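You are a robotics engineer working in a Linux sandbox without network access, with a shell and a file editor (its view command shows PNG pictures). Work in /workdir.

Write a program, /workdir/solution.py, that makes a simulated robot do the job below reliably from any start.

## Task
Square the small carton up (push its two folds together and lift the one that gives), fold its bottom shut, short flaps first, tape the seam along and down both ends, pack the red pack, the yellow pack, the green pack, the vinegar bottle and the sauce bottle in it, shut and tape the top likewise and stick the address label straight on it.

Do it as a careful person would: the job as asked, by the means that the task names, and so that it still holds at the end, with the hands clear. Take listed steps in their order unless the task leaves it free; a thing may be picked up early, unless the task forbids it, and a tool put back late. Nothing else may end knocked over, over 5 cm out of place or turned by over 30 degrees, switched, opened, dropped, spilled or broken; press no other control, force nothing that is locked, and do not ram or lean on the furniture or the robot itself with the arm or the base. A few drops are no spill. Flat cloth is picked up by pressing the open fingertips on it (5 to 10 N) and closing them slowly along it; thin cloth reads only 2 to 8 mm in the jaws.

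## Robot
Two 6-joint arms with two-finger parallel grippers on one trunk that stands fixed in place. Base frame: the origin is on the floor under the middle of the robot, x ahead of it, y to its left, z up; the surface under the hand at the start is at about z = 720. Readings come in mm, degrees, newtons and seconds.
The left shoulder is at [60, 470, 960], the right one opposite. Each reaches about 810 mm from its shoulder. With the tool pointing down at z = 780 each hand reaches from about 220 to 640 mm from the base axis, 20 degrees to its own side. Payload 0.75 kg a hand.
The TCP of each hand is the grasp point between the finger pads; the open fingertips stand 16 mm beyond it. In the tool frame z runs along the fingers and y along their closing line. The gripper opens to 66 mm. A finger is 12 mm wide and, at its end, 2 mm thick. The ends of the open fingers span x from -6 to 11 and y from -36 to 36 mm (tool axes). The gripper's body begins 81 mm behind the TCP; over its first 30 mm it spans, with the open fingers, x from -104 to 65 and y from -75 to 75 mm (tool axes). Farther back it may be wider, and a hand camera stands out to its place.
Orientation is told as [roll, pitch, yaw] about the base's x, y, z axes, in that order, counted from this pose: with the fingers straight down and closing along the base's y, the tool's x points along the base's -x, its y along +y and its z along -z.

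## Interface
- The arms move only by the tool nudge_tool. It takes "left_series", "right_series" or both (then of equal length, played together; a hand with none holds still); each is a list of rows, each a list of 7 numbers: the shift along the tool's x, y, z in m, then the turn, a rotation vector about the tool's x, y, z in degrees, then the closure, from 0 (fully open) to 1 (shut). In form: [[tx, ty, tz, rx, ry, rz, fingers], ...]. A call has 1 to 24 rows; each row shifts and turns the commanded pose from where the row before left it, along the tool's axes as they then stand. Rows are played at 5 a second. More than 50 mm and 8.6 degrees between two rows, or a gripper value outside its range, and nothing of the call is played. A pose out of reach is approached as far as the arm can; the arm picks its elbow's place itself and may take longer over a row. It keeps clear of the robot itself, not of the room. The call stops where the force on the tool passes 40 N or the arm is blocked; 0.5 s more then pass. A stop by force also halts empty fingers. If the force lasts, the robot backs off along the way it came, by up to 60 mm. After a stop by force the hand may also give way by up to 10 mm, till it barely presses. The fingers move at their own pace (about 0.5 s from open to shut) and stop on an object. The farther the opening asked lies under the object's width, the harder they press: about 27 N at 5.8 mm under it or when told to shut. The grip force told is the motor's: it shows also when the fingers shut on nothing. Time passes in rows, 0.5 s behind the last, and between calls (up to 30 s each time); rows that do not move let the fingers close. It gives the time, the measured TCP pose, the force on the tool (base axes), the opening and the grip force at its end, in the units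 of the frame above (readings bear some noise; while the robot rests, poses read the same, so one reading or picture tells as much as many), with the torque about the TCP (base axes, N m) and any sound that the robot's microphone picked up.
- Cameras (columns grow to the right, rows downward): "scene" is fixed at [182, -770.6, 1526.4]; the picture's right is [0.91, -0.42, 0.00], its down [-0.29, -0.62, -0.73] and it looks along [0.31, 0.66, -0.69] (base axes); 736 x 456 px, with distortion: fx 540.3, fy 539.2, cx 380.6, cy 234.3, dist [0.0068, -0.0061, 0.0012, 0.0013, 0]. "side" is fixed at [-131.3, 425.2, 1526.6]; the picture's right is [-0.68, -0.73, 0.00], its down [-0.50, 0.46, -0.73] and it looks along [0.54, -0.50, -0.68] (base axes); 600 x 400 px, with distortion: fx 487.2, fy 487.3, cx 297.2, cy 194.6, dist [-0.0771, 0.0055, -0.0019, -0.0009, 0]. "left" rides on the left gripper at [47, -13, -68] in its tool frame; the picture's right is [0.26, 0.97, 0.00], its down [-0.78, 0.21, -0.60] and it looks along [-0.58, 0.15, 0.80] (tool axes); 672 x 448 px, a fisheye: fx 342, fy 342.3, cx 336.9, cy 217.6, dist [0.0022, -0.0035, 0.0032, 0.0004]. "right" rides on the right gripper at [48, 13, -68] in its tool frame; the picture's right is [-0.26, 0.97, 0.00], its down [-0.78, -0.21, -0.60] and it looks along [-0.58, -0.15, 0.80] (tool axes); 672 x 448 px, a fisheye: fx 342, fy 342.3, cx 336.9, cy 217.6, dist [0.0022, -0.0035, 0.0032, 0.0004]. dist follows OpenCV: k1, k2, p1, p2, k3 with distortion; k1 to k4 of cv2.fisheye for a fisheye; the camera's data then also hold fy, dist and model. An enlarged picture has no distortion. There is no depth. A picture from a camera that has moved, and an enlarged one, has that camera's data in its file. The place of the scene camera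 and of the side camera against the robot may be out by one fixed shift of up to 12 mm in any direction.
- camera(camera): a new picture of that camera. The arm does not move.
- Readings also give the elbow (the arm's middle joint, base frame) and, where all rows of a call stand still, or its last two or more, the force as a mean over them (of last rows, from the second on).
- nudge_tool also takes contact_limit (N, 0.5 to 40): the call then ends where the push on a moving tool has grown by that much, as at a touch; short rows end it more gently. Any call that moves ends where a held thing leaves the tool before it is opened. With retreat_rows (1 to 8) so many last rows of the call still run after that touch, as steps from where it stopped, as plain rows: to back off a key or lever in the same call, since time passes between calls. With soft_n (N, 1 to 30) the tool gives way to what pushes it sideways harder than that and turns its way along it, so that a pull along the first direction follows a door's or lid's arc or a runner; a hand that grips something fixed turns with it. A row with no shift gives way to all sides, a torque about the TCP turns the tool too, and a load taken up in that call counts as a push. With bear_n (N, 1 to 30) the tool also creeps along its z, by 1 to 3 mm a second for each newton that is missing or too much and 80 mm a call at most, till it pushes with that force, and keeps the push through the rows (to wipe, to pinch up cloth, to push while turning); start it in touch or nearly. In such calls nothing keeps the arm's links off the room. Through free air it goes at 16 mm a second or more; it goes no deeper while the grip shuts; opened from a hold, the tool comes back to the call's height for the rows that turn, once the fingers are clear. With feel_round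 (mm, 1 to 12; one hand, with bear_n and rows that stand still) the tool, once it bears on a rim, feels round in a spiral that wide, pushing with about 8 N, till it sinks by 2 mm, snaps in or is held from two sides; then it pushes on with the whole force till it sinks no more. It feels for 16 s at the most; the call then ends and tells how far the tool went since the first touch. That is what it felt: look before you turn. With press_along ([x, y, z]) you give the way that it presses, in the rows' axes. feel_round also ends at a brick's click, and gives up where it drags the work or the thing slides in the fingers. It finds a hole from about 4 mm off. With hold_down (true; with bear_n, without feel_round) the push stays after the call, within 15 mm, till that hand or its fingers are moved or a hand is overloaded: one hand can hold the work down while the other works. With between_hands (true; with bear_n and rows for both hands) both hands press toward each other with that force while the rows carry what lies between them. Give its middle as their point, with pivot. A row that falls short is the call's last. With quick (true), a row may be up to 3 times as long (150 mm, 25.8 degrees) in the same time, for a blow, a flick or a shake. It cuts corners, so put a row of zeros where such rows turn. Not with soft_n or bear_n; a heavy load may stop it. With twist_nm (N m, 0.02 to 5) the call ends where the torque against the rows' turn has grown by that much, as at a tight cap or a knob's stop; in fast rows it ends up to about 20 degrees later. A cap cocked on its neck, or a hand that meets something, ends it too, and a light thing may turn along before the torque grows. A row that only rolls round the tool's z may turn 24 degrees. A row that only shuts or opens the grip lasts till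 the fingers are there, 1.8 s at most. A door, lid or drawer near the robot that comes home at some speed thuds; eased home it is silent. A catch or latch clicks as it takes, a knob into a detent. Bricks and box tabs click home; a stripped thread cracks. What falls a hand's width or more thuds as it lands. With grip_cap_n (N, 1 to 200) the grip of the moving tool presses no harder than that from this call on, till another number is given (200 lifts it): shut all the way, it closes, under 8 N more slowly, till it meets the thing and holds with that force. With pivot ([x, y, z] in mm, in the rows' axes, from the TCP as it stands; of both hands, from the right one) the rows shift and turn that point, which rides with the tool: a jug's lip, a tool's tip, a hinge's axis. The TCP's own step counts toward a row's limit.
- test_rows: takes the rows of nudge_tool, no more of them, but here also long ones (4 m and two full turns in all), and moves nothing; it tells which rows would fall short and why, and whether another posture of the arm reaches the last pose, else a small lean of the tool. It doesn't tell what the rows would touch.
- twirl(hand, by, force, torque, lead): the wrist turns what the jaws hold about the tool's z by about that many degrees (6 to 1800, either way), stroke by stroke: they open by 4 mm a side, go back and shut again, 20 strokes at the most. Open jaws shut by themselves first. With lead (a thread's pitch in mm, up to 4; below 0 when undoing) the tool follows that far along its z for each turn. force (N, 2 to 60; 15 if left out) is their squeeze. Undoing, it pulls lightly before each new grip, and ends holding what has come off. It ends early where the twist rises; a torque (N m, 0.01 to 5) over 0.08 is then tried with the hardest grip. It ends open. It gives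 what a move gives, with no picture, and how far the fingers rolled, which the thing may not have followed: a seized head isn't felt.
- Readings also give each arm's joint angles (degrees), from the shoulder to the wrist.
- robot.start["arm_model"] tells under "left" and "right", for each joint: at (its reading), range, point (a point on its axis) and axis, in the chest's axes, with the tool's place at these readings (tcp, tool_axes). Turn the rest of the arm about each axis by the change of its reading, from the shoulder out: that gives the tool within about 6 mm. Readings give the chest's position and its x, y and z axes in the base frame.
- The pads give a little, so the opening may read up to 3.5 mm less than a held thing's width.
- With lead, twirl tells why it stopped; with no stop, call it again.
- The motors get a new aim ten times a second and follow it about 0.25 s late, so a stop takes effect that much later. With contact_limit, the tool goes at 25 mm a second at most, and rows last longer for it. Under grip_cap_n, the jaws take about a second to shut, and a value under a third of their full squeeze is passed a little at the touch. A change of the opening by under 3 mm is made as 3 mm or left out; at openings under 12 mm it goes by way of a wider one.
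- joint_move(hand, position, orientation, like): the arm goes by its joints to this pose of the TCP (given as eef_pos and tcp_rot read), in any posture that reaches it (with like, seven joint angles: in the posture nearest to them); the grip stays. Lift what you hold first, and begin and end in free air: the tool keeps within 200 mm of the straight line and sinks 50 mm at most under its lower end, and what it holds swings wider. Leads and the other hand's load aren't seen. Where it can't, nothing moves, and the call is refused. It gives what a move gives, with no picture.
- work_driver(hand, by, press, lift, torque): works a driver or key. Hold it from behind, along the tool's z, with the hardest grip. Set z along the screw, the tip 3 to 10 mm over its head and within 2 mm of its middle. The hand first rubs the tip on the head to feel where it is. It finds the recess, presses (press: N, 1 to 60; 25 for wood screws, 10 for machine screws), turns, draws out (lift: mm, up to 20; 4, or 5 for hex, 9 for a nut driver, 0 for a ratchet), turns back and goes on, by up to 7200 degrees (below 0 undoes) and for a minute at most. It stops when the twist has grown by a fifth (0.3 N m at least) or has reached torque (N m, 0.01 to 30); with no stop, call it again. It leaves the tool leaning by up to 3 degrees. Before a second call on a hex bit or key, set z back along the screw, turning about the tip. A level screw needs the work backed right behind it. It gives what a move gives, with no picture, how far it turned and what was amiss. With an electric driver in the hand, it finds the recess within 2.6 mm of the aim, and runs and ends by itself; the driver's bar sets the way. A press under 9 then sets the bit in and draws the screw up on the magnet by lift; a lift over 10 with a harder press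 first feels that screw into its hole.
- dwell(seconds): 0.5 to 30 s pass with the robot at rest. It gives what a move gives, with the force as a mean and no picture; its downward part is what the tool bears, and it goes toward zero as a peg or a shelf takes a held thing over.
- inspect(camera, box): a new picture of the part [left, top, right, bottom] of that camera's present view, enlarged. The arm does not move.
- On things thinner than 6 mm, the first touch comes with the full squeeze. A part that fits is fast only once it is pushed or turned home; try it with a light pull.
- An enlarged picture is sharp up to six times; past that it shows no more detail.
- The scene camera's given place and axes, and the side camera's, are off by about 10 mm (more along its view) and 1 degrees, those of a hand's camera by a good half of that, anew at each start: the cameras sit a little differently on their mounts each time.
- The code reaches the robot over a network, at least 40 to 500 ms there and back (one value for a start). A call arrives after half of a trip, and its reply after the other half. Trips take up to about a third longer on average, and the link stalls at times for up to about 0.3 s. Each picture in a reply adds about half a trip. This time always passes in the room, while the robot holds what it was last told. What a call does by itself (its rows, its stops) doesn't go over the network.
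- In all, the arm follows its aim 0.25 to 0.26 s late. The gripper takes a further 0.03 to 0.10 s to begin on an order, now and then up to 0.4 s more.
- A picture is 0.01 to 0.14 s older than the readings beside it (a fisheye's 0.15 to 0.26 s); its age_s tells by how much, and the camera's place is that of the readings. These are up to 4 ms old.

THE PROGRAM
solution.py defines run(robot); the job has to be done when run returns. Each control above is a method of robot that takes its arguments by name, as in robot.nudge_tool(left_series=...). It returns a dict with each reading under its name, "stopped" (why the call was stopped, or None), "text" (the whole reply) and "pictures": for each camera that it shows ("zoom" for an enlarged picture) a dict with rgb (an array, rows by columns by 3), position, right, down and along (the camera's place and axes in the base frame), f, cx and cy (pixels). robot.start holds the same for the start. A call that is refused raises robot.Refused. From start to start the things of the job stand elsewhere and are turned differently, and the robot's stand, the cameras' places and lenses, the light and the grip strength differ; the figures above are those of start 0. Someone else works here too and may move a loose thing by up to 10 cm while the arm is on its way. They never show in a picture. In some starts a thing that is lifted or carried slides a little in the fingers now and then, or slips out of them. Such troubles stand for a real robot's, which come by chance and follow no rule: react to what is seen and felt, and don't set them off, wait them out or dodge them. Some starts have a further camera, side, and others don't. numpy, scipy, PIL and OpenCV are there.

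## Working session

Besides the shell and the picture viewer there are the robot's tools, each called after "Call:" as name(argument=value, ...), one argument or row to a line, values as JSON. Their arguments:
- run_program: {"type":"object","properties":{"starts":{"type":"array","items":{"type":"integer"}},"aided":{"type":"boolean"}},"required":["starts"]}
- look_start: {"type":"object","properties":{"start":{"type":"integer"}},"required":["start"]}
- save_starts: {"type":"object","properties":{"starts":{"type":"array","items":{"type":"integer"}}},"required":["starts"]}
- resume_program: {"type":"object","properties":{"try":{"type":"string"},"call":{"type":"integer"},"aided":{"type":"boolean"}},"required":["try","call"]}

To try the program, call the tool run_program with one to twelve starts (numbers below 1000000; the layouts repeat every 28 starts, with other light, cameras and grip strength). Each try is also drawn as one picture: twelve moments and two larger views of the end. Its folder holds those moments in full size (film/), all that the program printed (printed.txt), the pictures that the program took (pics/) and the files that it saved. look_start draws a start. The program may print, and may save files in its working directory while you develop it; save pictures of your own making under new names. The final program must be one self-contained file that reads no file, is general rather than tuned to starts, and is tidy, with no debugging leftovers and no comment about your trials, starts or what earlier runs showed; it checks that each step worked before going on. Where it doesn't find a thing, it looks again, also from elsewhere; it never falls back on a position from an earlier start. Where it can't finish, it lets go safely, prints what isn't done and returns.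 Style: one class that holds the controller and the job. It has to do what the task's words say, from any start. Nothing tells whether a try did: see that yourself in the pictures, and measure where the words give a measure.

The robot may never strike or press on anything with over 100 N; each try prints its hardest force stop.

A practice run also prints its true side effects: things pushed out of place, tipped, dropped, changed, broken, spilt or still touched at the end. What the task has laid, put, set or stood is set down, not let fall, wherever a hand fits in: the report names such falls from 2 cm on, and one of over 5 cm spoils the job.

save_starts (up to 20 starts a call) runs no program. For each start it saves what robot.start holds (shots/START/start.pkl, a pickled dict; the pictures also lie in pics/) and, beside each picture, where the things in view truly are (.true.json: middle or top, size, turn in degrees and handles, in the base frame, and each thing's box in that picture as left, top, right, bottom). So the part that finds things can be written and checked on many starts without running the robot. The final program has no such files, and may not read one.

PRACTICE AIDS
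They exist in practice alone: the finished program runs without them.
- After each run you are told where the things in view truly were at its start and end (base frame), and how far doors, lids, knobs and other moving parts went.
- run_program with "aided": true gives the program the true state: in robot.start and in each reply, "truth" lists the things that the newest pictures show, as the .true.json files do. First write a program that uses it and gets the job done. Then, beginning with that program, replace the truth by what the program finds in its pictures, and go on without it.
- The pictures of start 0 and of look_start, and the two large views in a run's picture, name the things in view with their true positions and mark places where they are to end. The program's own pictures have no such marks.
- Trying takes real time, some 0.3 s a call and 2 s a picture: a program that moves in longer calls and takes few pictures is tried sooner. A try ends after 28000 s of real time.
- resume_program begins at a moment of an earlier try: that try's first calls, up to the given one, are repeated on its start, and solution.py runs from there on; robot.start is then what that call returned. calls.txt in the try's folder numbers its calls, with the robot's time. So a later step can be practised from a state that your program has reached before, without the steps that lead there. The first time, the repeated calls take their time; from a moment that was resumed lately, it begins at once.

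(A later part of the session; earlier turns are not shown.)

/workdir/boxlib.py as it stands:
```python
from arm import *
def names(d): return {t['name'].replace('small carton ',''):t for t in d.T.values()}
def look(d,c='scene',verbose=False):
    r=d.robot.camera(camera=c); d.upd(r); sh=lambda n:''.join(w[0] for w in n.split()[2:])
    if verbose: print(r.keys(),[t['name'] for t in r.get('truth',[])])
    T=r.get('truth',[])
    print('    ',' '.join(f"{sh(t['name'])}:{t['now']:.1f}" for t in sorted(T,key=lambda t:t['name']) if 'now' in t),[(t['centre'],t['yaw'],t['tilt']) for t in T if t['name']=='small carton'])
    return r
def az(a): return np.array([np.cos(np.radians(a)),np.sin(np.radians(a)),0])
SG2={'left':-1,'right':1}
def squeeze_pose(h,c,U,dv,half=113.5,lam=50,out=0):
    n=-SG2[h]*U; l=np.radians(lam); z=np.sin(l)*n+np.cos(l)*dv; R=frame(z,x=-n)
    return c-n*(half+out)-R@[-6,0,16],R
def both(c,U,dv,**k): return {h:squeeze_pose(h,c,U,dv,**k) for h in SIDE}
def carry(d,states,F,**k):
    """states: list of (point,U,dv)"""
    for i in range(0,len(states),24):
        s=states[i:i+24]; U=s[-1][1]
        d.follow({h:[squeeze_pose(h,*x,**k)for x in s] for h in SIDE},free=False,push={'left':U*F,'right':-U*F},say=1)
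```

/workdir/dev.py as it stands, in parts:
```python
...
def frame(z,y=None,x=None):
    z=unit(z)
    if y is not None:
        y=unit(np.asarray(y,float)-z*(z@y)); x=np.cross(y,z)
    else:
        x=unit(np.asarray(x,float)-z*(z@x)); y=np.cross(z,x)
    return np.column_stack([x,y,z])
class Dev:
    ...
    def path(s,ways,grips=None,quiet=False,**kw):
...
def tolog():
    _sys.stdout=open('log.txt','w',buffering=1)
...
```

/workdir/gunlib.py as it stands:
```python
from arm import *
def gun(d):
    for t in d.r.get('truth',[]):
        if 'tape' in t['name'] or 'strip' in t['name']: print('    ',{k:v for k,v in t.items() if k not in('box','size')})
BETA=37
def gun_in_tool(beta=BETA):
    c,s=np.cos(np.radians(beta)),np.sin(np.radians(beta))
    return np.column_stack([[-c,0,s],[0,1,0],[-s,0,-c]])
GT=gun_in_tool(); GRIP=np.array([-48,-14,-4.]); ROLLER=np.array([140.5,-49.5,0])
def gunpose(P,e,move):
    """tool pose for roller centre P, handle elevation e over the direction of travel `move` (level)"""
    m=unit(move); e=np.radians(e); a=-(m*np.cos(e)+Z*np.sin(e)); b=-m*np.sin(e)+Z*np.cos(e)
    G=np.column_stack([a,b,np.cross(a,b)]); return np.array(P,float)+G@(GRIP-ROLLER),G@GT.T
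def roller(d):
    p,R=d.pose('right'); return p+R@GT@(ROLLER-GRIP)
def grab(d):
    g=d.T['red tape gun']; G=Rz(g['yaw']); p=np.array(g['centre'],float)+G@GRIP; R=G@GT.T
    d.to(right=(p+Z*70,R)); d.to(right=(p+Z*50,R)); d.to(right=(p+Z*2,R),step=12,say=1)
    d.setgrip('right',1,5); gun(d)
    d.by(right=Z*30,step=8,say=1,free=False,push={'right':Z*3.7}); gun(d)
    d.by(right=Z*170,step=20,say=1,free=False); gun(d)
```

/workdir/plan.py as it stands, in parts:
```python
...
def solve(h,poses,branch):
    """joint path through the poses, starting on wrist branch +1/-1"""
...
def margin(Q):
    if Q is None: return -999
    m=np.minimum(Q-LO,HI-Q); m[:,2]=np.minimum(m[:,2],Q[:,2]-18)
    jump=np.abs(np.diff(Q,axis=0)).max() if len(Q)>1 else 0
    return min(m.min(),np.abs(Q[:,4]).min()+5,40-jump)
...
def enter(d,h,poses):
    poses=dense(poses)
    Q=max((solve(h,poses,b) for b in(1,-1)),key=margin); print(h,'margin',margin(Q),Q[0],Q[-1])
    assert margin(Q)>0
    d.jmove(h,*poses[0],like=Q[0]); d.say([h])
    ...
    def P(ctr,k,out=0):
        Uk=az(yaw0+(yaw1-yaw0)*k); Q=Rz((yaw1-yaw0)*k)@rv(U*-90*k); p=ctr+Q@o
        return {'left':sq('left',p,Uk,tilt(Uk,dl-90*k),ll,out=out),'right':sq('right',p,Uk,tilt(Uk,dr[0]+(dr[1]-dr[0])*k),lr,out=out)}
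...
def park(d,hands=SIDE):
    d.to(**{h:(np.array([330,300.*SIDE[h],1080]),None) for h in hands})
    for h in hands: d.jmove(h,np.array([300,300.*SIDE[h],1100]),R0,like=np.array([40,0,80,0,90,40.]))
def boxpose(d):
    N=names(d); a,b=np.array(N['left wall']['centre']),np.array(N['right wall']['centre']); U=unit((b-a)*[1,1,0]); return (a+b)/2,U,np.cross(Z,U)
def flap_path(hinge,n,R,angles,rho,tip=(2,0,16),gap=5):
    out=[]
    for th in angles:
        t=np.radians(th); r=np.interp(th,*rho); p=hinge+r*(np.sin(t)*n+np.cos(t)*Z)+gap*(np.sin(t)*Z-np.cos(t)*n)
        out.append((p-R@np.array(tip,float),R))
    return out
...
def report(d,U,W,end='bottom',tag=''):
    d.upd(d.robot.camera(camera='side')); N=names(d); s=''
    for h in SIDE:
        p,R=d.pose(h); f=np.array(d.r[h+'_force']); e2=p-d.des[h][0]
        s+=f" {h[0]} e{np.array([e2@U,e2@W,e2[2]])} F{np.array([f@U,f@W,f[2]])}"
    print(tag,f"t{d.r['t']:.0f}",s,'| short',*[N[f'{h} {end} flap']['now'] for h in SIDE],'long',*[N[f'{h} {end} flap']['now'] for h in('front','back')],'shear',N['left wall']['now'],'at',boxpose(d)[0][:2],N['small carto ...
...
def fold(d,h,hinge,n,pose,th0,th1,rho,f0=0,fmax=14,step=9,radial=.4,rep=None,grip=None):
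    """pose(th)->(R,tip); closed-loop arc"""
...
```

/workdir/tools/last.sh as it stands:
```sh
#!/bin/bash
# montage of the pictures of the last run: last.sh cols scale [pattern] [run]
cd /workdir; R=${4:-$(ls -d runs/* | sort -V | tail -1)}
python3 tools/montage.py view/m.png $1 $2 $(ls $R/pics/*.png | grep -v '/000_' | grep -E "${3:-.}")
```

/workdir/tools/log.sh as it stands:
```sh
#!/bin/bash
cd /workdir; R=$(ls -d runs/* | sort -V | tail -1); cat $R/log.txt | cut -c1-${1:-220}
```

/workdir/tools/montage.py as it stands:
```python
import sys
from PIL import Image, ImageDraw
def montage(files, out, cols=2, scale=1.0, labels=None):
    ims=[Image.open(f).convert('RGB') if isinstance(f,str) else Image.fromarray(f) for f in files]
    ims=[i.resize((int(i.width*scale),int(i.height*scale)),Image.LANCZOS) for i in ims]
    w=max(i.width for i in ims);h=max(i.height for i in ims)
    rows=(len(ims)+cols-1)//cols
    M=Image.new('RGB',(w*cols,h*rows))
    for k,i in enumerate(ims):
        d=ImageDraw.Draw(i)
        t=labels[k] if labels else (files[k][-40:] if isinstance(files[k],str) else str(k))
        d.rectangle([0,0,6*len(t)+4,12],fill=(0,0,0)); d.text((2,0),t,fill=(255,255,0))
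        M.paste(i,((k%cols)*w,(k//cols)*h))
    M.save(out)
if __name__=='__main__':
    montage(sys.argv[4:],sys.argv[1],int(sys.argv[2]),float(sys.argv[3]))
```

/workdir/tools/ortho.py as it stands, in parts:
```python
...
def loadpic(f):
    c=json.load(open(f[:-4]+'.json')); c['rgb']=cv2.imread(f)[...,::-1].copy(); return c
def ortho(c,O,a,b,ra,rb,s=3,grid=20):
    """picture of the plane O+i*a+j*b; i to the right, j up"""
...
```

View /workdir/view/m.png

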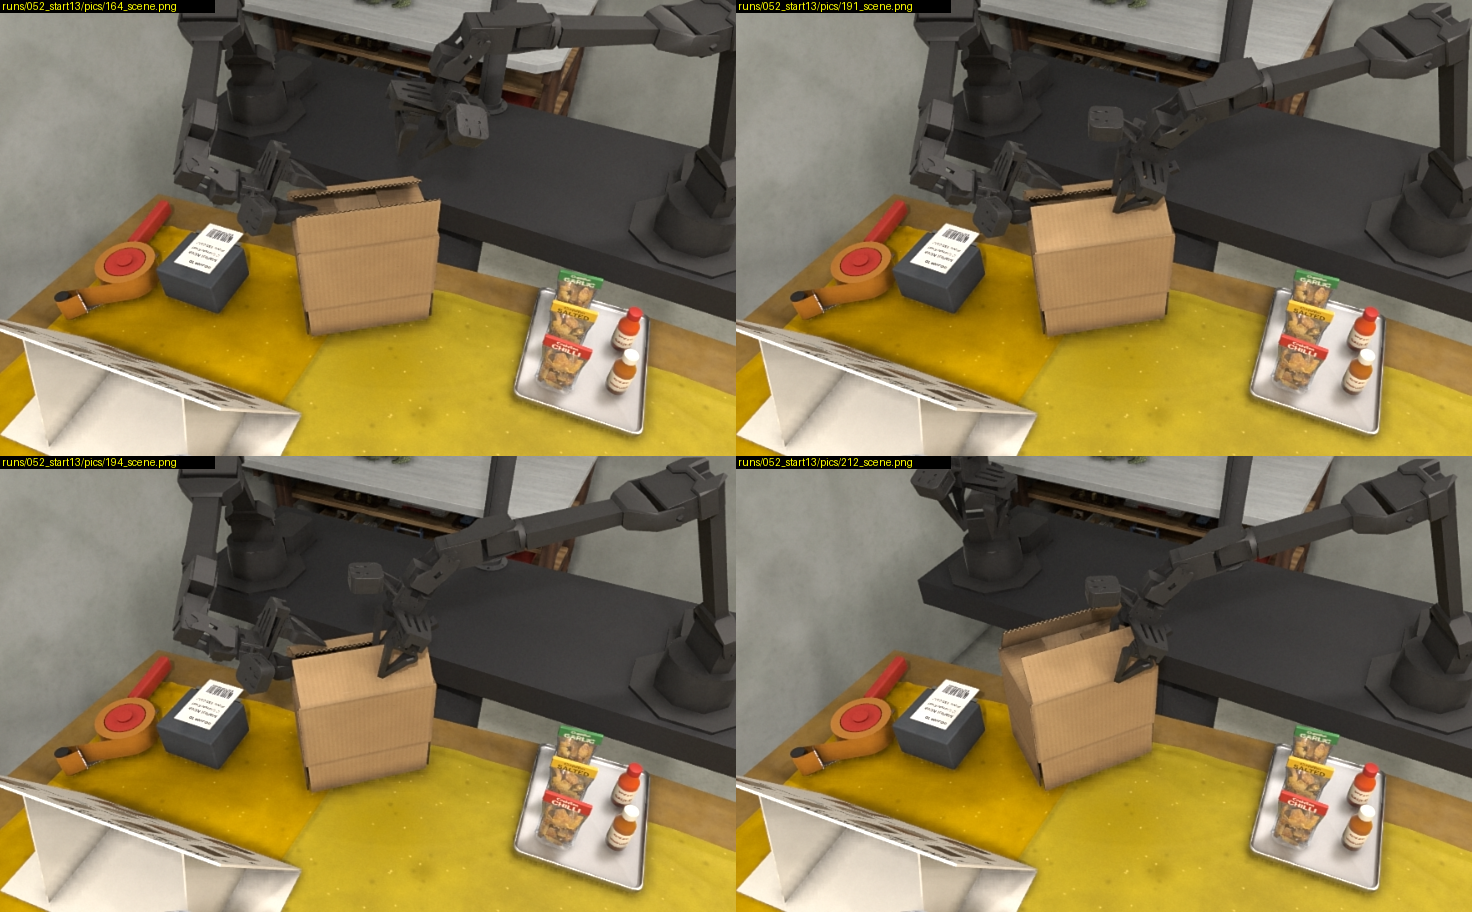

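```bash
cd /workdir; ls view; cat tools/ortho.py; ls runs/02[1-5]*/pics | head -60; ls /tmp/*.py
```

```text
lay0.png
lay1.png
m.png
import sys,json,cv2,numpy as np
sys.path.insert(0,'/workdir')
from dev import *
def loadpic(f):
    c=json.load(open(f[:-4]+'.json')); c['rgb']=cv2.imread(f)[...,::-1].copy(); return c
def ortho(c,O,a,b,ra,rb,s=3,grid=20):
    """picture of the plane O+i*a+j*b; i to the right, j up"""
    i=np.arange(ra[0],ra[1],1/s); j=np.arange(rb[1],rb[0],-1/s); I,J=np.meshgrid(i,j)
    uv=project(c,np.array(O,float)+I.reshape(-1,1)*a+J.reshape(-1,1)*b).reshape(*I.shape,2).astype(np.float32)
    im=cv2.remap(c['rgb'],uv[...,0],uv[...,1],cv2.INTER_CUBIC)[...,::-1].copy()
    if grid:
        for x in range(int(np.ceil(ra[0]/grid))*grid,int(ra[1]),grid):
            for y in range(int(np.ceil(rb[0]/grid))*grid,int(rb[1]),grid):
                cv2.circle(im,(int((x-ra[0])*s),int((rb[1]-y)*s)),3 if x==0 or y==0 else 1,(255,255,0),-1)
            cv2.putText(im,str(x),(int((x-ra[0])*s)-10,10),0,.35,(255,255,255),1)
        for y in range(int(np.ceil(rb[0]/grid))*grid,int(rb[1]),grid): cv2.putText(im,str(y),(0,int((rb[1]-y)*s)+4),0,.35,(255,255,255),1)
    return im
runs/021_start13/pics:
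029_scene.json
029_scene.png
033_scene.json
033_scene.png
037_scene.json
037_scene.png

runs/022_start0/pics:
000_left.json
000_left.png
000_right.json
000_right.png
000_scene.json
000_scene.png
000_side.json
000_side.png
005_right.json
005_right.png
008_right.json
008_right.png
011_right.json
011_right.png
013_right.json
013_right.png
016_right.json
016_right.png
018_right.json
018_right.png
019_scene.json
019_scene.png
023_right.json
023_right.png
024_scene.json
024_scene.png
025_side.json
025_side.png

runs/023_start0/pics:
000_left.json
000_left.png
000_right.json
000_right.png
000_scene.json
000_scene.png
000_side.json
000_side.png
005_right.json
005_right.png
022_left.json
022_left.png
023_side.json
023_side.png
027_zoom.json
027_zoom.png
032_left.json
032_left.png
037_left.json
037_left.png
039_zoom.json
/tmp/a.py
/tmp/s1.py
/tmp/s2.py
/tmp/s3.py
/tmp/s4.py
/tmp/s5.py
```

```bash
cd /workdir; ls runs/023_start0/pics/*.png runs/024*/pics/*.png runs/025*/pics/*.png | grep -v 000_; python3 tools/montage.py view/m.png 2 1.0 runs/022_start0/pics/005_right.png runs/022_start0/pics/008_right.png runs/023_start0/pics/027_zoom.png runs/023_start0/pics/039_zoom.png; cat /tmp/s2.py /tmp/s3.py | head -80
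```

```text
runs/023_start0/pics/005_right.png
runs/023_start0/pics/022_left.png
runs/023_start0/pics/023_side.png
runs/023_start0/pics/027_zoom.png
runs/023_start0/pics/032_left.png
runs/023_start0/pics/037_left.png
runs/023_start0/pics/039_zoom.png
runs/023_start0/pics/042_zoom.png
runs/023_start0/pics/044_zoom.png
runs/023_start0/pics/047_zoom.png
runs/023_start0/pics/049_zoom.png
runs/023_start0/pics/052_left.png
runs/023_start0/pics/053_side.png
runs/023_start0/pics/054_scene.png
runs/024_start0/pics/033_zoom.png
runs/024_start0/pics/043_zoom.png
runs/024_start0/pics/052_zoom.png
runs/025_start0/pics/037_zoom.png
import sys; sys.path.insert(0,'/workdir')
from plan import *
from gunlib import *
def best(h,P): return max(margin(solve(h,P,b)) for b in (1,-1))
def short(c,U,top):
    out=[]
    for h in SIDE:
        n=-SG2[h]*U; r=[]
        for a in (20,30):
            R=lean(n,a); A=flap_path(c-n*110+Z*top,n,R,np.arange(-12,110,10),([0,90,135],[62,52,45]),gap=10)
            r.append(best(h,[(A[0][0]+Z*35,R)]+A))
        out.append(max(r))
    return out
def tapepath(c,U,top,e1=105,e2=100,e3=35,leg=45):
    m=-U; P=[]
    for z in np.linspace(-leg,0,4): P.append(gunpose(c+U*126+Z*(top+z),e1,m))
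    for k in np.linspace(0,1,10): P.append(gunpose(c+U*(113-226*k)+Z*(top+13),e1+(e2-e1)*k,m))
    for k in np.linspace(0,1,10)[1:]: P.append(gunpose(c-U*(113+13*k)+Z*(top+13*(1-k)),e2+(e3+20-e2)*k,m))
    for k in np.linspace(0,1,5)[1:]: P.append(gunpose(c-U*126+Z*(top-leg*k),e3+20-20*k,m))
    return P
for top in (935,863):
  print('top',top)
  for x in (340,380,420):
    for y in (-200,-130,-60,0):
        s=''
        for yaw in (-20,-35,-50,-65,-80):
            c=np.array([x,y,0.]); U=az(yaw); a=short(c,U,top-5); t=best('right',tapepath(c,U,top))
            s+=f" | {yaw}: {max(a[0],-9):3.0f} {max(a[1],-9):3.0f} t{max(t,-9):3.0f}"
        print(x,y,s)
import sys; sys.path.insert(0,'/workdir')
from solution import *
S=[(10,50),(20,50),(30,50),(38,48),(46,45),(54,42),(62,38),(70,34),(76,30)]
def best(h,P): return max(margin(solve(h,P,b)) for b in (1,-1))
for zc in (864,790):
 for c in ((362,-51),(380,0),(380,-150)):
  for yaw in (-48,-65,-90):
    U=az(yaw); W=np.cross(Z,U); s=f'{zc} {c} {yaw}'
    for nm,n in(('far',-W),('near',W)):
        s+=' | '+nm
        for al in (20,30,40,50):
            s+=f' {al}:'+','.join(f"{max(-9,best(h,[straddle(h,np.array([*c,zc]),U,n,10,50,z=z,al=al) for z in (90,60,30)]+[straddle(h,np.array([*c,zc]),U,n,*k,al=al) for k in S])):.0f}" for h in SIDE)
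    print(s)
```

View /workdir/view/m.png

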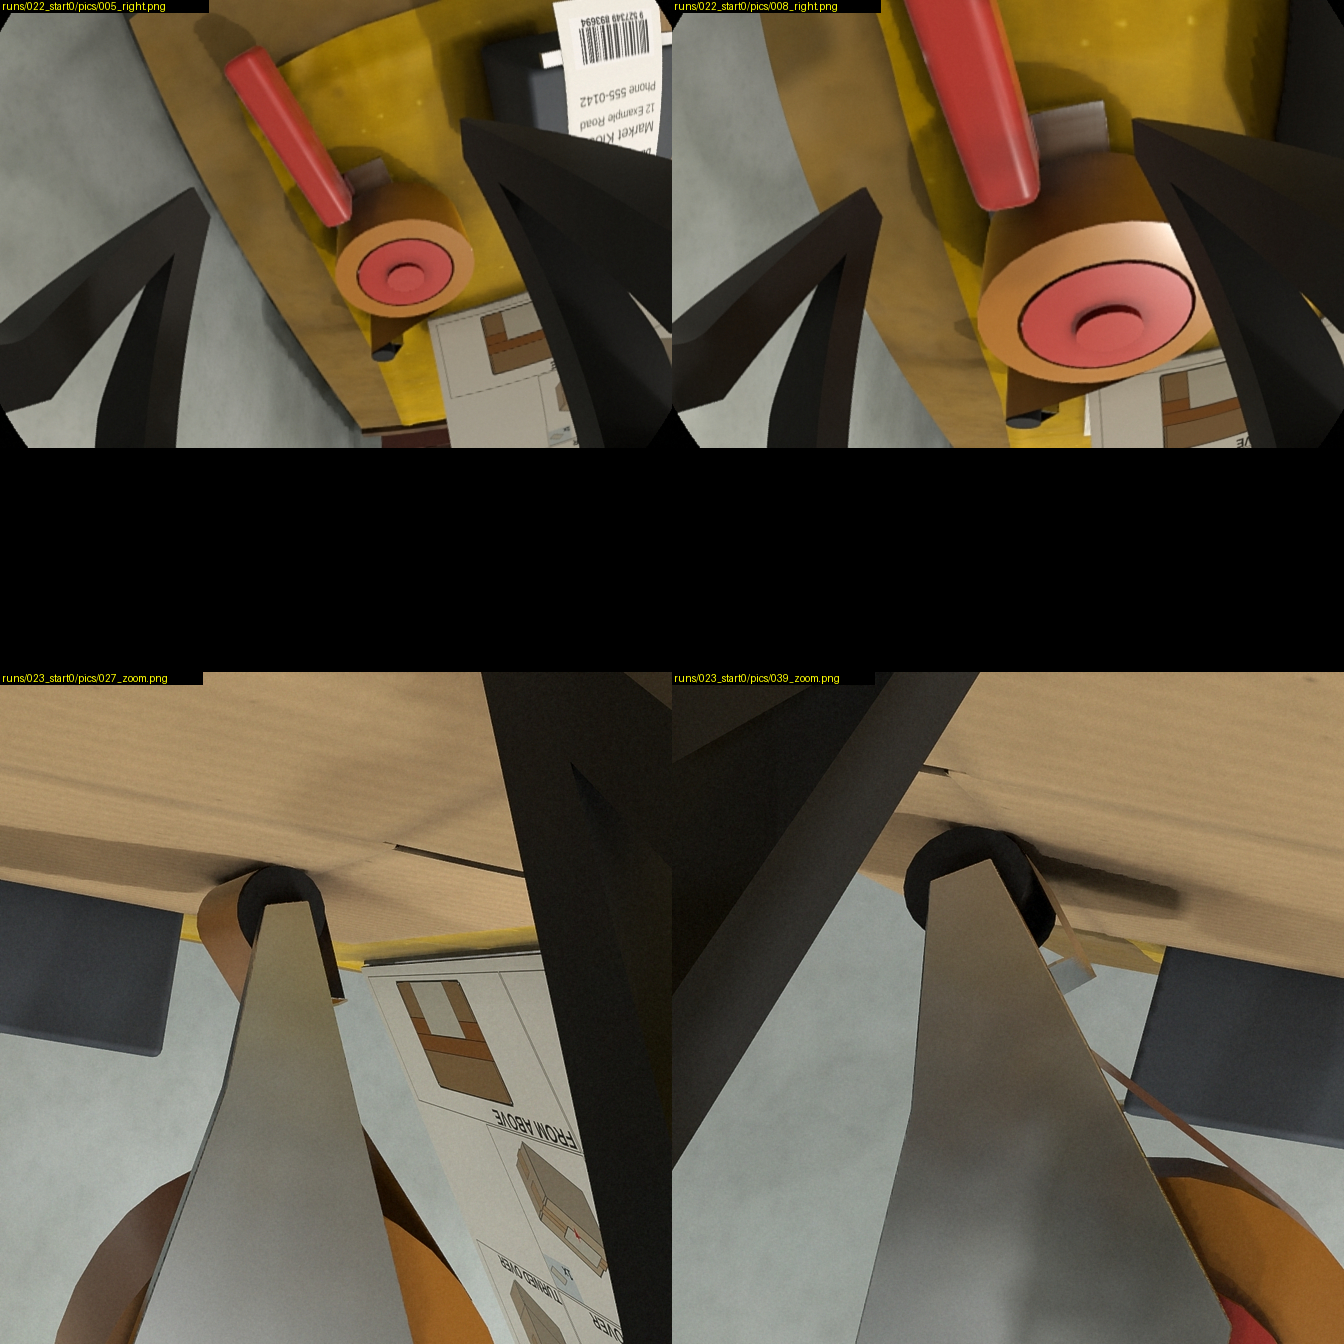

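```bash
cd /workdir; cat > /tmp/s6.py <<'E'
import sys; sys.path.insert(0,'/workdir')
from plan import *
import gunlib
from gunlib import *
def best(h,P): return max((margin(solve(h,P,b)),b) for b in (1,-1))
def setgrip(beta,flip,a):
    gunlib.GT=(Rz(180) if flip else np.eye(3))@gun_in_tool(beta); gunlib.GRIP=np.array([a,-14,-4.])
def tapepath(c,U,top,e1=100,e2=80,e3=25,e4=55,leg=50):
    m=-U; P=[]
    for z in np.linspace(-leg,0,4): P.append(gunpose(c+U*126+Z*(top+z),e1,m))
    for k in np.linspace(0,1,10): P.append(gunpose(c+U*(113-226*k)+Z*(top+13),e1+(e2-e1)*k,m))
    for k in np.linspace(0,1,10)[1:]: P.append(gunpose(c-U*(113+13*k)+Z*(top+13*(1-k)),e2+(e3-e2)*k,m))
    for k in np.linspace(0,1,5)[1:]: P.append(gunpose(c-U*126+Z*(top-leg*k),e3,m))
    for k in np.linspace(0,1,5)[1:]: P.append(gunpose(c-U*126+Z*(top-leg),e3+(e4-e3)*k,m))
    return P
if __name__=='__main__':
 for g in ((37,0,-48),(55,1,-42)):
  setgrip(*g); print(g)
  for top in (935,863):
   for x in (340,420):
    for y in (-200,-130,-60,0):
        s=''
        for yaw in (10,-5,-20,-35,-50,-65,-80,-95):
            c=np.array([x,y,0.]); U=az(yaw); t,b=best('right',tapepath(c,U,top))
            s+=f" | {yaw}: {max(t,-9):3.0f}{'+' if b>0 else '-'}"
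        print(top,x,y,s)
E
python3 /tmp/s6.py
```

```text
(37, 0, -48)
935 340 -200  | 10:  -9+ | -5:  -9+ | -20:  -9+ | -35:  -9+ | -50:  -9+ | -65:  -9+ | -80:  -9+ | -95:  -9+
935 340 -130  | 10:  -9+ | -5:  -9+ | -20:  -9+ | -35:  -9+ | -50:  -9+ | -65:  -9+ | -80:  -9+ | -95:  -9+
935 340 -60  | 10:  -9+ | -5:  -9+ | -20:  -9+ | -35:  -9+ | -50:  -9+ | -65:  -9+ | -80:  -9+ | -95:  -9+
935 340 0  | 10:  -9+ | -5:  -9+ | -20:  -9+ | -35:  -9+ | -50:  -9+ | -65:  -9+ | -80:  -9+ | -95:  -9+
935 420 -200  | 10:  -9+ | -5:  -9+ | -20:  -9+ | -35:  -9+ | -50:  -9+ | -65:  -9+ | -80:  -9+ | -95:  -9+
935 420 -130  | 10:  -9+ | -5:  -9+ | -20:  -9+ | -35:  -9+ | -50:  -9+ | -65:  -9+ | -80:  -9+ | -95:  -9+
935 420 -60  | 10:  -9+ | -5:  -9+ | -20:  -9+ | -35:  -9+ | -50:  -9+ | -65:  -9+ | -80:  -9+ | -95:  -9+
935 420 0  | 10:  -9+ | -5:  -9+ | -20:  -9+ | -35:  -9+ | -50:  -9+ | -65:  -9+ | -80:  -9+ | -95:  -9+
863 340 -200  | 10:  -9+ | -5:  -9+ | -20:  -9+ | -35:  -9+ | -50:  -9+ | -65:  -9+ | -80:  -9+ | -95:  -9+
863 340 -130  | 10:  -9+ | -5:  -9- | -20:  -9+ | -35:  -9+ | -50:  -9+ | -65:  -9+ | -80:  -9+ | -95:  -9+
863 340 -60  | 10:  -9+ | -5:  -9+ | -20:  -9+ | -35:  -9+ | -50:  -9+ | -65:  -9+ | -80:  -9+ | -95:  -9+
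863 340 0  | 10:  -9+ | -5:  -9+ | -20:  -9+ | -35:  -9+ | -50:  -9+ | -65:  -9+ | -80:  -9+ | -95:  -9+
863 420 -200  | 10:  -9+ | -5:  -9+ | -20:  -9+ | -35:  -9+ | -50:  -9+ | -65:  -9+ | -80:  -9+ | -95:  -9+
863 420 -130  | 10:  -9+ | -5:  -9+ | -20:  -9- | -35:  -9+ | -50:  -9+ | -65:  -9+ | -80:  -9+ | -95:  -9+
863 420 -60  | 10:  -9+ | -5:  -9+ | -20:  -9- | -35:  -9+ | -50:  -9+ | -65:  -9+ | -80:  -9+ | -95:  -9+
863 420 0  | 10:  -9+ | -5:  -9+ | -20:  -9+ | -35:  -9+ | -50:  -9+ | -65:  -9+ | -80:  -9+ | -95:  -9+
(55, 1, -42)
935 340 -200  | 10:  -9+ | -5:  13+ | -20:  28+ | -35:  30+ | -50:  20+ | -65:  -9+ | -80:  -9+ | -95:  -9+
935 340 -130  | 10:  -9+ | -5:  -9+ | -20:  30+ | -35:  29+ | -50:  -9+ | -65:  -9+ | -80:  -9+ | -95:  -9+
935 340 -60  | 10:  -9+ | -5:  -9+ | -20:  17+ | -35:  12+ | -50:  -9+ | -65:  -9+ | -80:  -9+ | -95:  -9+
935 340 0  | 10:  -9+ | -5:  -9+ | -20:  -9+ | -35:  -9+ | -50:  -9+ | -65:  -9+ | -80:  -9+ | -95:  -9+
935 420 -200  | 10:  -9+ | -5:  -9+ | -20:  -9+ | -35:  30+ | -50:  28+ | -65:  -9+ | -80:  -9+ | -95:  -9+
935 420 -130  | 10:  -9+ | -5:  -9+ | -20:  -9+ | -35:  25+ | -50:  -9+ | -65:  -9+ | -80:  -9+ | -95:  -9+
935 420 -60  | 10:  -9+ | -5:  -9+ | -20:  -9+ | -35:   6+ | -50:  -9+ | -65:  -9+ | -80:  -9+ | -95:  -9+
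935 420 0  | 10:  -9+ | -5:  -9+ | -20:  -9+ | -35:  -9+ | -50:  -9+ | -65:  -9+ | -80:  -9+ | -95:  -9+
863 340 -200  | 10:   5+ | -5:  23+ | -20:  26+ | -35:  29+ | -50:  23+ | -65:  -9+ | -80:  -9+ | -95:  -9+
863 340 -130  | 10:  -9+ | -5:  24+ | -20:  28+ | -35:  27+ | -50:  -0+ | -65:  -9+ | -80:  -9+ | -95:  -9+
863 340 -60  | 10:  -9+ | -5:  -9+ | -20:  29+ | -35:  11+ | -50:  -9+ | -65:  -9+ | -80:  -9+ | -95:  -9+
863 340 0  | 10:  -9+ | -5:  -9+ | -20:  22+ | -35:  -9+ | -50:  -9+ | -65:  -9+ | -80:  -9+ | -95:  -9+
863 420 -200  | 10:  -9+ | -5:  -9+ | -20:  21+ | -35:  28+ | -50:  24+ | -65:  -9+ | -80:  -9+ | -95:  -9+
863 420 -130  | 10:  -9+ | -5:  -9+ | -20:   5+ | -35:  29+ | -50:   5+ | -65:  -9+ | -80:  -9+ | -95:  -9+
863 420 -60  | 10:  -9+ | -5:  -9+ | -20:  -9+ | -35:  15+ | -50:  -9+ | -65:  -9+ | -80:  -9+ | -95:  -9+
863 420 0  | 10:  -9+ | -5:  -9+ | -20:  -9+ | -35:  -9+ | -50:  -9+ | -65:  -9+ | -80:  -9+ | -95:  -9+
```

```bash
cd /workdir; cat > /tmp/s7.py <<'E'
import sys; sys.path.insert(0,'/tmp')
from s6 import *
Y=list(range(-150,211,15))
for g in ((37,0,-48),(55,1,-42)):
  setgrip(*g); print(g); print('             ',' '.join(f'{y:4d}' for y in Y))
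  for top in (935,863):
   for x in (330,400):
    for y in (-200,-130,-60,0):
        s=''
        for yaw in Y:
            c=np.array([x,y,0.]); U=az(yaw); t,b=best('right',tapepath(c,U,top,78,50,33,55))
            s+=f" {t:3.0f}{'+' if b>0 else '-'}" if t>0 else '    .'
        print(f'{top} {x} {y:4d} ',s)
E
python3 /tmp/s7.py
```

```text
(37, 0, -48)
              -150 -135 -120 -105  -90  -75  -60  -45  -30  -15    0   15   30   45   60   75   90  105  120  135  150  165  180  195  210
935 330 -200      .    .    .    .    .    .   8-    .    .    .    .    .    .   1+   2+    .    .    .    .    .    .    .    .    .    .
935 330 -130      .    .    .    .    .    .    .    .    .    .    .    .  11+    .    .    .    .    .    .    .    .    .    .    .    .
935 330  -60      .    .    .    .    .    .    .   9-    .    .    .    .    .    .    .    .    .    .    .    .    .    .    .    .    .
935 330    0      .    .    .    .    .    .    .    .    .    .    .    .    .    .    .    .    .    .    .    .    .    .    .    .    .
935 400 -200      .    .    .    .    .    .    .    .    .    .    .  11+    .    .    .    .    .    .    .    .    .    .    .    .    .
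935 400 -130      .    .    .    .    .    .   1+    .    .    .    .    .    .    .    .    .    .    .    .    .    .    .    .    .    .
935 400  -60      .    .    .    .    .    .    .    .    .    .    .    .    .    .    .    .    .    .    .    .    .    .    .    .    .
935 400    0      .    .    .    .    .    .    .    .    .    .    .    .    .    .    .    .    .    .    .    .    .    .    .    .    .
863 330 -200      .    .    .    .    .  11+  15-    .    .    .    .    .    .  16+  14+   7+    .    .    .    .    .    .    .    .    .
863 330 -130      .    .    .    .    .    .  12+    .    .    .    .    .    .  12+    .    .    .    .    .    .    .    .    .    .    .
863 330  -60      .    .    .    .    .    .    .  16-    .    .    .    .   8+    .    .    .    .    .    .    .    .    .    .    .    .
863 330    0      .    .    .    .    .    .    .    .    .    .    .    .    .    .    .    .    .    .    .    .    .    .    .    .    .
863 400 -200      .    .    .    .    .   8+   0-    .    .    .    .    .  10+   0+    .    .    .    .    .    .    .    .    .    .    .
863 400 -130      .    .    .    .    .    .  12+    .    .    .    .    .   8+    .    .    .    .    .    .    .    .    .    .    .    .
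863 400  -60      .    .    .    .    .    .    .    .    .    .    .    .    .    .    .    .    .    .    .    .    .    .    .    .    .
863 400    0      .    .    .    .    .    .    .    .    .    .    .    .    .    .    .    .    .    .    .    .    .    .    .    .    .
(55, 1, -42)
              -150 -135 -120 -105  -90  -75  -60  -45  -30  -15    0   15   30   45   60   75   90  105  120  135  150  165  180  195  210
935 330 -200      .    .    .    .    .    .  13+  26+  29+  27+  23+  13+    .    .    .    .    .    .    .    .    .    .    .    .    .
935 330 -130      .    .    .    .    .    .    .  22+  31+  30+  27+  22+   6+    .    .    .    .    .    .    .    .    .    .    .    .
935 330  -60      .    .    .    .    .    .    .    .  31+  32+  27+  12+    .    .    .    .    .    .    .    .    .    .    .    .    .
935 330    0      .    .    .    .    .    .    .    .    .  31+   8+    .    .    .    .    .    .    .    .    .    .    .    .    .    .
935 400 -200      .    .    .    .    .    .  17+  31+  30+  27+  22+   8+    .    .    .    .    .    .    .    .    .    .    .    .    .
935 400 -130      .    .    .    .    .    .    .  28+  32+  29+  23+    .    .    .    .    .    .    .    .    .    .    .    .    .    .
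935 400  -60      .    .    .    .    .    .    .    .  33+  25+    .    .    .    .    .    .    .    .    .    .    .    .    .    .    .
935 400    0      .    .    .    .    .    .    .    .    .    .    .    .    .    .    .    .    .    .    .    .    .    .    .    .    .
863 330 -200      .    .    .    .    .    .  19+  27+  26+  23+  18+   6+    .    .   1-    .    .    .    .    .    .    .    .    .    .
863 330 -130      .    .    .    .    .    .    .  22+  28+  26+  23+  14+    .   6-   0-    .    .    .    .    .    .    .    .    .    .
863 330  -60      .    .    .    .    .    .    .    .  27+  29+  26+  17+    .    .    .    .    .    .    .    .    .    .    .    .    .
863 330    0      .    .    .    .    .    .    .    .  10+  31+  28+  10+    .    .    .    .    .    .    .    .    .    .    .    .    .
863 400 -200      .    .    .    .    .    .  19+  28+  27+  23+  17+    .   4-   2-    .    .    .    .    .    .    .    .    .    .    .
863 400 -130      .    .    .    .    .    .    .  24+  29+  26+  21+    .    .    .    .    .    .    .    .    .    .    .    .    .    .
863 400  -60      .    .    .    .    .    .    .    .  29+  29+  24+    .    .    .    .    .    .    .    .    .    .    .    .    .    .
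863 400    0      .    .    .    .    .    .    .    .  15+  27+    .    .    .    .    .    .    .    .    .    .    .    .    .    .    .
```

```bash
cd /workdir
cat > solution.py <<'E'
import sys,os; sys.path.insert(0,'/workdir')
from plan import *
def run(robot):
    tolog(); d=Bot(robot); look(d); look(d,'side')
    c,U,W=boxpose(d); print(c,U)
    g=66
    def far(th,a=22,g=g):
        R=frame(-Z-W*np.tan(np.radians(a))+U*np.tan(np.radians(32)),y=W)
        if R[:,0]@U>0: R=R@Rz(180)
        return R,np.array((2,g/2*np.sign(R[:,1]@W),16))
    hinge=c+W*75+Z*68-U*20
    def P(th,a=22,g=g,rho=57):
        R,tip=far(th,a,g); return flap_path(hinge,-W,R,[th],([0,90],[rho,rho]),tip=tip,gap=2)[0]
    p,R=P(-12); enter(d,'left',[(p+Z*60,R)]+[P(t) for t in range(-12,60,10)])
    d.by(left=Z*0,n=3,grips={'left':1-g/66}); d.to(left=P(-12)); d.to(left=P(-2))
    f=fold(d,'left',hinge,-W,far,-2,58,57,f0=0,rep=lambda:report(d,U,W))
    d.to(left=P(58,10,66,54),n=4,free=False); report(d,U,W)
    d.to(left=P(58,0,62,54),n=4,free=False,grips={'left':1-62/66},push={'left':-Z*14-W*2}); report(d,U,W)
    d.cam('scene')
    h='right'
    d.by(right=Z*3,free=False,n=3,grips={'right':1-54/66}); report(d,U,W)
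    d.by(right=-d.des[h][1][:,2]*80,step=10,free=False); report(d,U,W); d.by(right=Z*60)
    for th,g in ((66,54),(75,48),(85,44),(92,44)):
        d.to(left=P(th,0,g,54),n=4,free=False,grips={'left':1-g/66},push={'left':-Z*np.interp(th,[55,90],[14,22])}); report(d,U,W,tag=th)
    park(d,['right']); report(d,U,W); d.cam('scene')
    for th,g in ((75,48),(60,58),(45,66)):
        d.to(left=P(th,0,g,54),n=3,free=False,grips={'left':1-g/66},push={'left':Z*0}); report(d,U,W,tag=th)
    d.by(left=Z*60); park(d,['left']); report(d,U,W); d.cam('scene')
E
```

```text
(no output)
```

Call:
resume_program(
  try="051_start13",
  call=132,
  aided=true,
)

```text
start 13: the program ran to its end; ended at 245 s after 57 calls; force stops 0; side effects: none; picture: runs/053_start13/film.png
truly, at the start (base frame, mm): small carton middle [396.0, 50.0, 722.0], turned -91.0 degrees; red pack middle [400.0, 326.0, 782.0], turned 91.0 degrees; small carton inside top [334.0, 52.0, 798.0], turned -91.0 degrees; yellow pack middle [325.0, 320.0, 782.0], turned 94.0 degrees; green pack middle [250.0, 314.0, 782.0], turned 97.0 degrees; vinegar bottle middle [363.0, 418.0, 772.0], turned 94.0 degrees; sauce bottle middle [273.0, 411.0, 772.0], turned 94.0 degrees; address label middle [442.0, -327.0, 795.0], turned -86.0 degrees; small carton front bottom flap middle [289.0, 53.0, 722.0], turned to 0.0 degrees (shut 90.0, open 0.0); small carton left bottom flap middle [294.0, 88.0, 728.0], turned to 0.0 degrees (shut 90.0, open 0.0); small carton back bottom flap middle [286.0, -97.0, 731.0], turned to 0.0 degrees (shut 90.0, open 0.0); small carton left wall middle [396.0, 85.0, 728.0], turned to 2.0 degrees (shut 90.0, open 0.0); small carton back wall middle [392.0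, -100.0, 731.0], turned to 178.0 degrees (shut 90.0, open 0.0); small carton right bottom flap middle [289.0, -132.0, 724.0], turned to -0.0 degrees (shut 90.0, open 0.0); sampler tray middle [322.0, 360.0, 727.0], turned 94.0 degrees; small carton right wall middle [391.0, -135.0, 724.0], turned to 2.0 degrees (shut 90.0, open 0.0)
truly, at the end (base frame, mm): small carton middle [305.0, -95.0, 864.0], turned -53.0 degrees; red pack middle [400.0, 326.0, 782.0], turned 91.0 degrees; small carton inside top [366.0, -48.0, 926.0], turned -53.0 degrees; yellow pack middle [325.0, 320.0, 782.0], turned 94.0 degrees; green pack middle [250.0, 314.0, 782.0], turned 97.0 degrees; vinegar bottle middle [363.0, 418.0, 772.0], turned 94.0 degrees; sauce bottle middle [273.0, 411.0, 772.0], turned 94.0 degrees; address label middle [442.0, -327.0, 795.0], turned -86.0 degrees; small carton front bottom flap middle [329.0, -76.0, 956.0], turned to 52.0 degrees (shut 90.0, open 0.0); small carton right bottom flap middle [410.0, -106.0, 930.0], turned to 87.2 degrees (shut 90.0, open 0.0); small carton right wall middle [434.0, -136.0, 864.0], turned to 90.1 degrees (shut 90.0, open 0.0); small carton back bottom flap middle [403.0, -19.0, 956.0], turned to 50.9 degrees (shut 90.0, open 0.0); small carton left bottom flap middle [321.0, 11.0, 930.0], turned to 87.1 degrees (shut 90.0, open 0.0); small carton left wall middle [298.0, 41.0, 864.0], turned to 90.1 degrees (shut 90.0, open 0.0); label feeder middle [468.0, -325.0, 757.0], turned -86.0 degrees; sampler tray middle [322.0, 360.0, 727.0], turned 94.0 degrees
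truly, parts that move: small carton front bottom flap turns from 90 (shut) to 0 (open) degrees: 0 at the start, 0 to 90.3 on the way, 52 at the end; small carton left bottom flap turns from 90 (shut) to 0 (open) degrees: 0 at the start, 0 to 90 on the way, 87.1 at the end; small carton back bottom flap turns from 90 (shut) to 0 (open) degrees: 0 at the start, -1.4 to 89.1 on the way, 50.9 at the end; small carton left wall turns from 90 (shut) to 0 (open) degrees: 2 at the start, 2 to 91.7 on the way, 90.1 at the end; small carton back wall turns from 90 (shut) to 0 (open) degrees: 178 at the start, 88.3 to 178 on the way, 89.9 at the end; small carton right bottom flap turns from 90 (shut) to 0 (open) degrees: -0 at the start, -0 to 94.6 on the way, 87.2 at the end; small carton right wall turns from 90 (shut) to 0 (open) degrees: 2 at the start, 2 to 91.7 on the way, 90.1 at the end; small carton right top flap turns from 90 (shut) to 0 (open) degrees: -0 at the start, -0 to -0 on the way, -0 at the end
```

```bash
cd /workdir; tools/log.sh 250; bash tools/last.sh 2 1.0 scene; tail -3 runs/053*/calls.txt
```

```text
     bbf:-1.4 bw:88.6 fbf:58.0 lbf:86.7 lw:91.4 rbf:94.4 rtf:-0.0 rw:91.4 [([307.0, -92.0, 864.0], -53.0, 90)]
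     bbf:-1.4 bw:88.6 fbf:58.0 lbf:86.7 lw:91.4 rbf:94.4 rtf:-0.0 rw:91.4 [([307.0, -92.0, 864.0], -53.0, 90)]
[367.5 -44.5 864. ] [ 0.6 -0.8  0. ]
left margin 36.05722900888401 [ 45.2  22.2  64.9  25.3  65.7 -18.1] [ 52.7  22.8  80.   25.9  48.3 -18.1]
t202 l p[ 395.6   20.4 1073.7] e[-2.8  1.6  3.4] er[-0.  -0.1  0.1] F[-3.   2.6 -0.8] w35.6 g0 q[ 45  21  65  25  66 -18]
   th 7 meas 4 rho 54 lag 2.5 f 3.3  t206  l e[ 0.7  2.8 -2.5] F[7.3 3.7 1.4] r e[0.2 0.4 0. ] F[-2.6 -4.2 15.8] | short 86.5 94.4 long 58.1 5.5 shear 91.7 at [368. -44.] -53.0 90
   th 16 meas 8 rho 54 lag 6.7 f 6.2  t207  l e[ 0.2  7.4 -1.6] F[8.2 6.  2.9] r e[0.  0.4 0. ] F[-0.4 -5.7 15.4] | short 86.5 94.4 long 58.1 9.9 shear 91.7 at [368. -44.] -53.0 90
   th 20 meas 10 rho 54 lag 8.8 f 7.7  t208  l e[ 0.   9.7 -1.1] F[7.4 7.  3.3] r e[0.1 0.1 0. ] F[-2.1 -5.2 14.8] | short 86.5 94.4 long 58.2 11.8 shear 91.7 at [367.5 -44.5] -53.0 90
   th 22 meas 12 rho 54 lag 8.6 f 9.3  t210  l e[ 0.2  9.6 -0.7] F[7.1 7.6 4.4] r e[ 0.  -0.1 -0.1] F[-2.2 -6.2 15.3] | short 86.6 94.4 long 58.3 13.1 shear 91.7 at [367.5 -44.5] -53.0 90
   th 24 meas 14 rho 54 lag 9.4 f 11.0  t211  l e[ 0.  10.3  0. ] F[4.9 7.3 2.3] r e[-0.1 -0.3 -0.1] F[-1.4 -6.5 15.4] | short 86.6 94.4 long 58.4 14.2 shear 91.7 at [367.  -44.5] -53.0 90
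   th 26 meas 21 rho 54 lag 3.4 f 11.7  t212  l e[-0.4  4.6 -1.7] F[9.  7.3 5.4] r e[-0.1 -0.4 -0.1] F[-2.9 -6.6 16. ] | short 86.7 94.4 long 58.5 22.6 shear 91.6 at [367. -45.] -53.0 90
   th 33 meas 27 rho 54 lag 5.8 f 12.9  t213  l e[-1.1  7.  -0.1] F[4.5 6.9 5.9] r e[-0.1 -0.5 -0.1] F[-1.  -5.4 15.9] | short 86.9 94.4 long 58.6 28.3 shear 91.5 at [366.5 -45.5] -53.0 90
   th 39 meas 40 rho 53 lag -2.0 f 12.4  t214  l e[-1.9  0.9 -4.3] F[1.6 5.6 5.5] r e[-0.1 -0.5 -0.1] F[-2.7 -5.5 16.3] | short 87.7 94.4 long 58.7 42.5 shear 91.3 at [366.5 -45.5] -53.0 90
   th 48 meas 56 rho 52 lag -8.3 f 10.3  t216  l e[-1.9 -1.7 -9.7] F[3.9 3.5 7.1] r e[-0.1 -0.5 -0.1] F[-2.4 -4.2 16.1] | short 88.5 94.4 long 58.7 60.4 shear 91.3 at [366.5 -45.5] -53.0 90
 t217  l e[-2.  -3.6 -7.4] F[ 0.9  4.1 12.1] r e[-0.1 -0.3 -0.7] F[-2.3 -3.7 14.5] | short 88.9 94.5 long 63.2 70.2 shear 91.3 at [366.5 -45.5] -53.0 90
 t219  l e[-3.7 -7.1 -7. ] F[-7.1  1.1 10.1] r e[ 0.1 -0.2 -0.8] F[-2.3 -3.3 13.9] | short 88.9 94.6 long 71.6 69.5 shear 91.3 at [366.5 -45.5] -53.0 90
 t220  l e[-3.2 -6.2 -7.1] F[-5.2  0.7  9.5] r e[-2.3  1.   2.4] F[-4.7 -1.4  5.6] | short 88.9 94.4 long 71.7 69.6 shear 91.2 at [367. -45.] -53.0 90
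 t223  l e[-3.2 -8.2 -7.1] F[-6.8  1.8  9.4] r e[11.6  3.  -9.2] F[-1.6 -6.7 -0.4] | short 88.9 88.9 long 72.0 69.8 shear 91.2 at [366. -46.] -52.0 90
66 t226  l e[ -3.3  -7.8 -10. ] F[ 4.2 -1.6 13.3] r e[ 9.8  5.9 -9.3] F[ 0.1  0.2 -2.6] | short 89.3 89.4 long 84.1 81.4 shear 91.2 at [366.  -46.5] -52.0 90
75 t227  l e[-3.3 -7.1 -8. ] F[ 0.2 -1.5 16.1] r e[ 9.7  6.1 -8.9] F[ 0.3  0.9 -2.4] | short 90.0 90.0 long 90.3 88.0 shear 91.2 at [366. -46.] -52.0 90
85 t229  l e[-3.4 -8.3  0.9] F[-6.4 -1.2 29.9] r e[ 9.5  5.9 -8.1] F[-0.2  1.3 -2.3] | short 90.0 90.0 long 90.3 88.7 shear 91.3 at [366.5 -46. ] -52.0 90
92 t230  l e[ -3.1 -10.    7.3] F[-10.4   0.1  36.8] r e[ 9.4  5.8 -7.6] F[ 0.7  1.9 -1.6] | short 90.0 90.0 long 90.3 89.0 shear 91.3 at [365.  -47.5] -52.0 90
 t234  l e[ -3.1 -10.1   7.2] F[-9.4  0.  35. ] r e[-0.1 -0.1 -3.9] F[ 0.1  0.4 -1.5] | short 90.0 90.0 long 90.3 89.1 shear 91.4 at [365.  -47.5] -53.0 90
75 t236  l e[-1.  -7.5  5.5] F[-0.3 -0.2  1.6] r e[ 0.1  0.2 -3.5] F[-0.1 -0.1 -1.6] | short 89.1 89.1 long 76.5 74.3 shear 91.3 at [366.  -48.5] -53.0 90
60 t237  l e[-0.7 -4.7  1.1] F[ 1.  -1.3 -1.6] r e[ 0.3  0.1 -2.6] F[0.7 1.6 0.2] | short 88.5 88.8 long 68.4 62.3 shear 91.1 at [366.  -48.5] -53.0 90
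45 t238  l e[-0.8 -4.7 -2. ] F[ 0.7  0.4 -1.5] r e[ 0.3  0.2 -2.4] F[-0.4  1.3  0.3] | short 87.9 88.4 long 61.4 52.0 shear 91.0 at [368. -47.] -53.0 91
 t244  l e[-1.  -0.3 -0.9] F[-3.1 -0.1 -2.9] r e[ 0.2  0.5 -1.7] F[0.3 1.2 0.9] | short 87.1 87.2 long 52.0 50.9 shear 90.1 at [366.  -47.5] -53.0 90
187 244.2 s joint_move
188 244.3 s camera
189 244.4 s camera
```

```bash
cd /workdir; cat > /tmp/p1.py <<'E'
import sys; sys.path.insert(0,'/workdir'); sys.path.insert(0,'/workdir/tools')
from ortho import *
import glob
ims=[]
for s in (13,2,5,7,9,11):
    c=loadpic(glob.glob(f'shots/{s}/pics/*scene.png')[0]); print(s,c['position'])
    ims.append(ortho(c,[0,0,835],np.array([0,-1.,0]),np.array([1.,0,0]),(-600,600),(-250,350),s=.6,grid=50))
cv2.imwrite('view/m.png',np.vstack([np.hstack(ims[i:i+2]) for i in (0,2,4)]))
E
python3 /tmp/p1.py
```

```text
13 [1006.2, 299.1, 1573.9]
2 [288.7, -605.5, 1664.5]
5 [709.4, -474.1, 1657.2]
7 [-181.9, -577.5, 1468.5]
9 [-352.0, 775.1, 2271.1]
11 [-190.1, 660.6, 1672.2]
```

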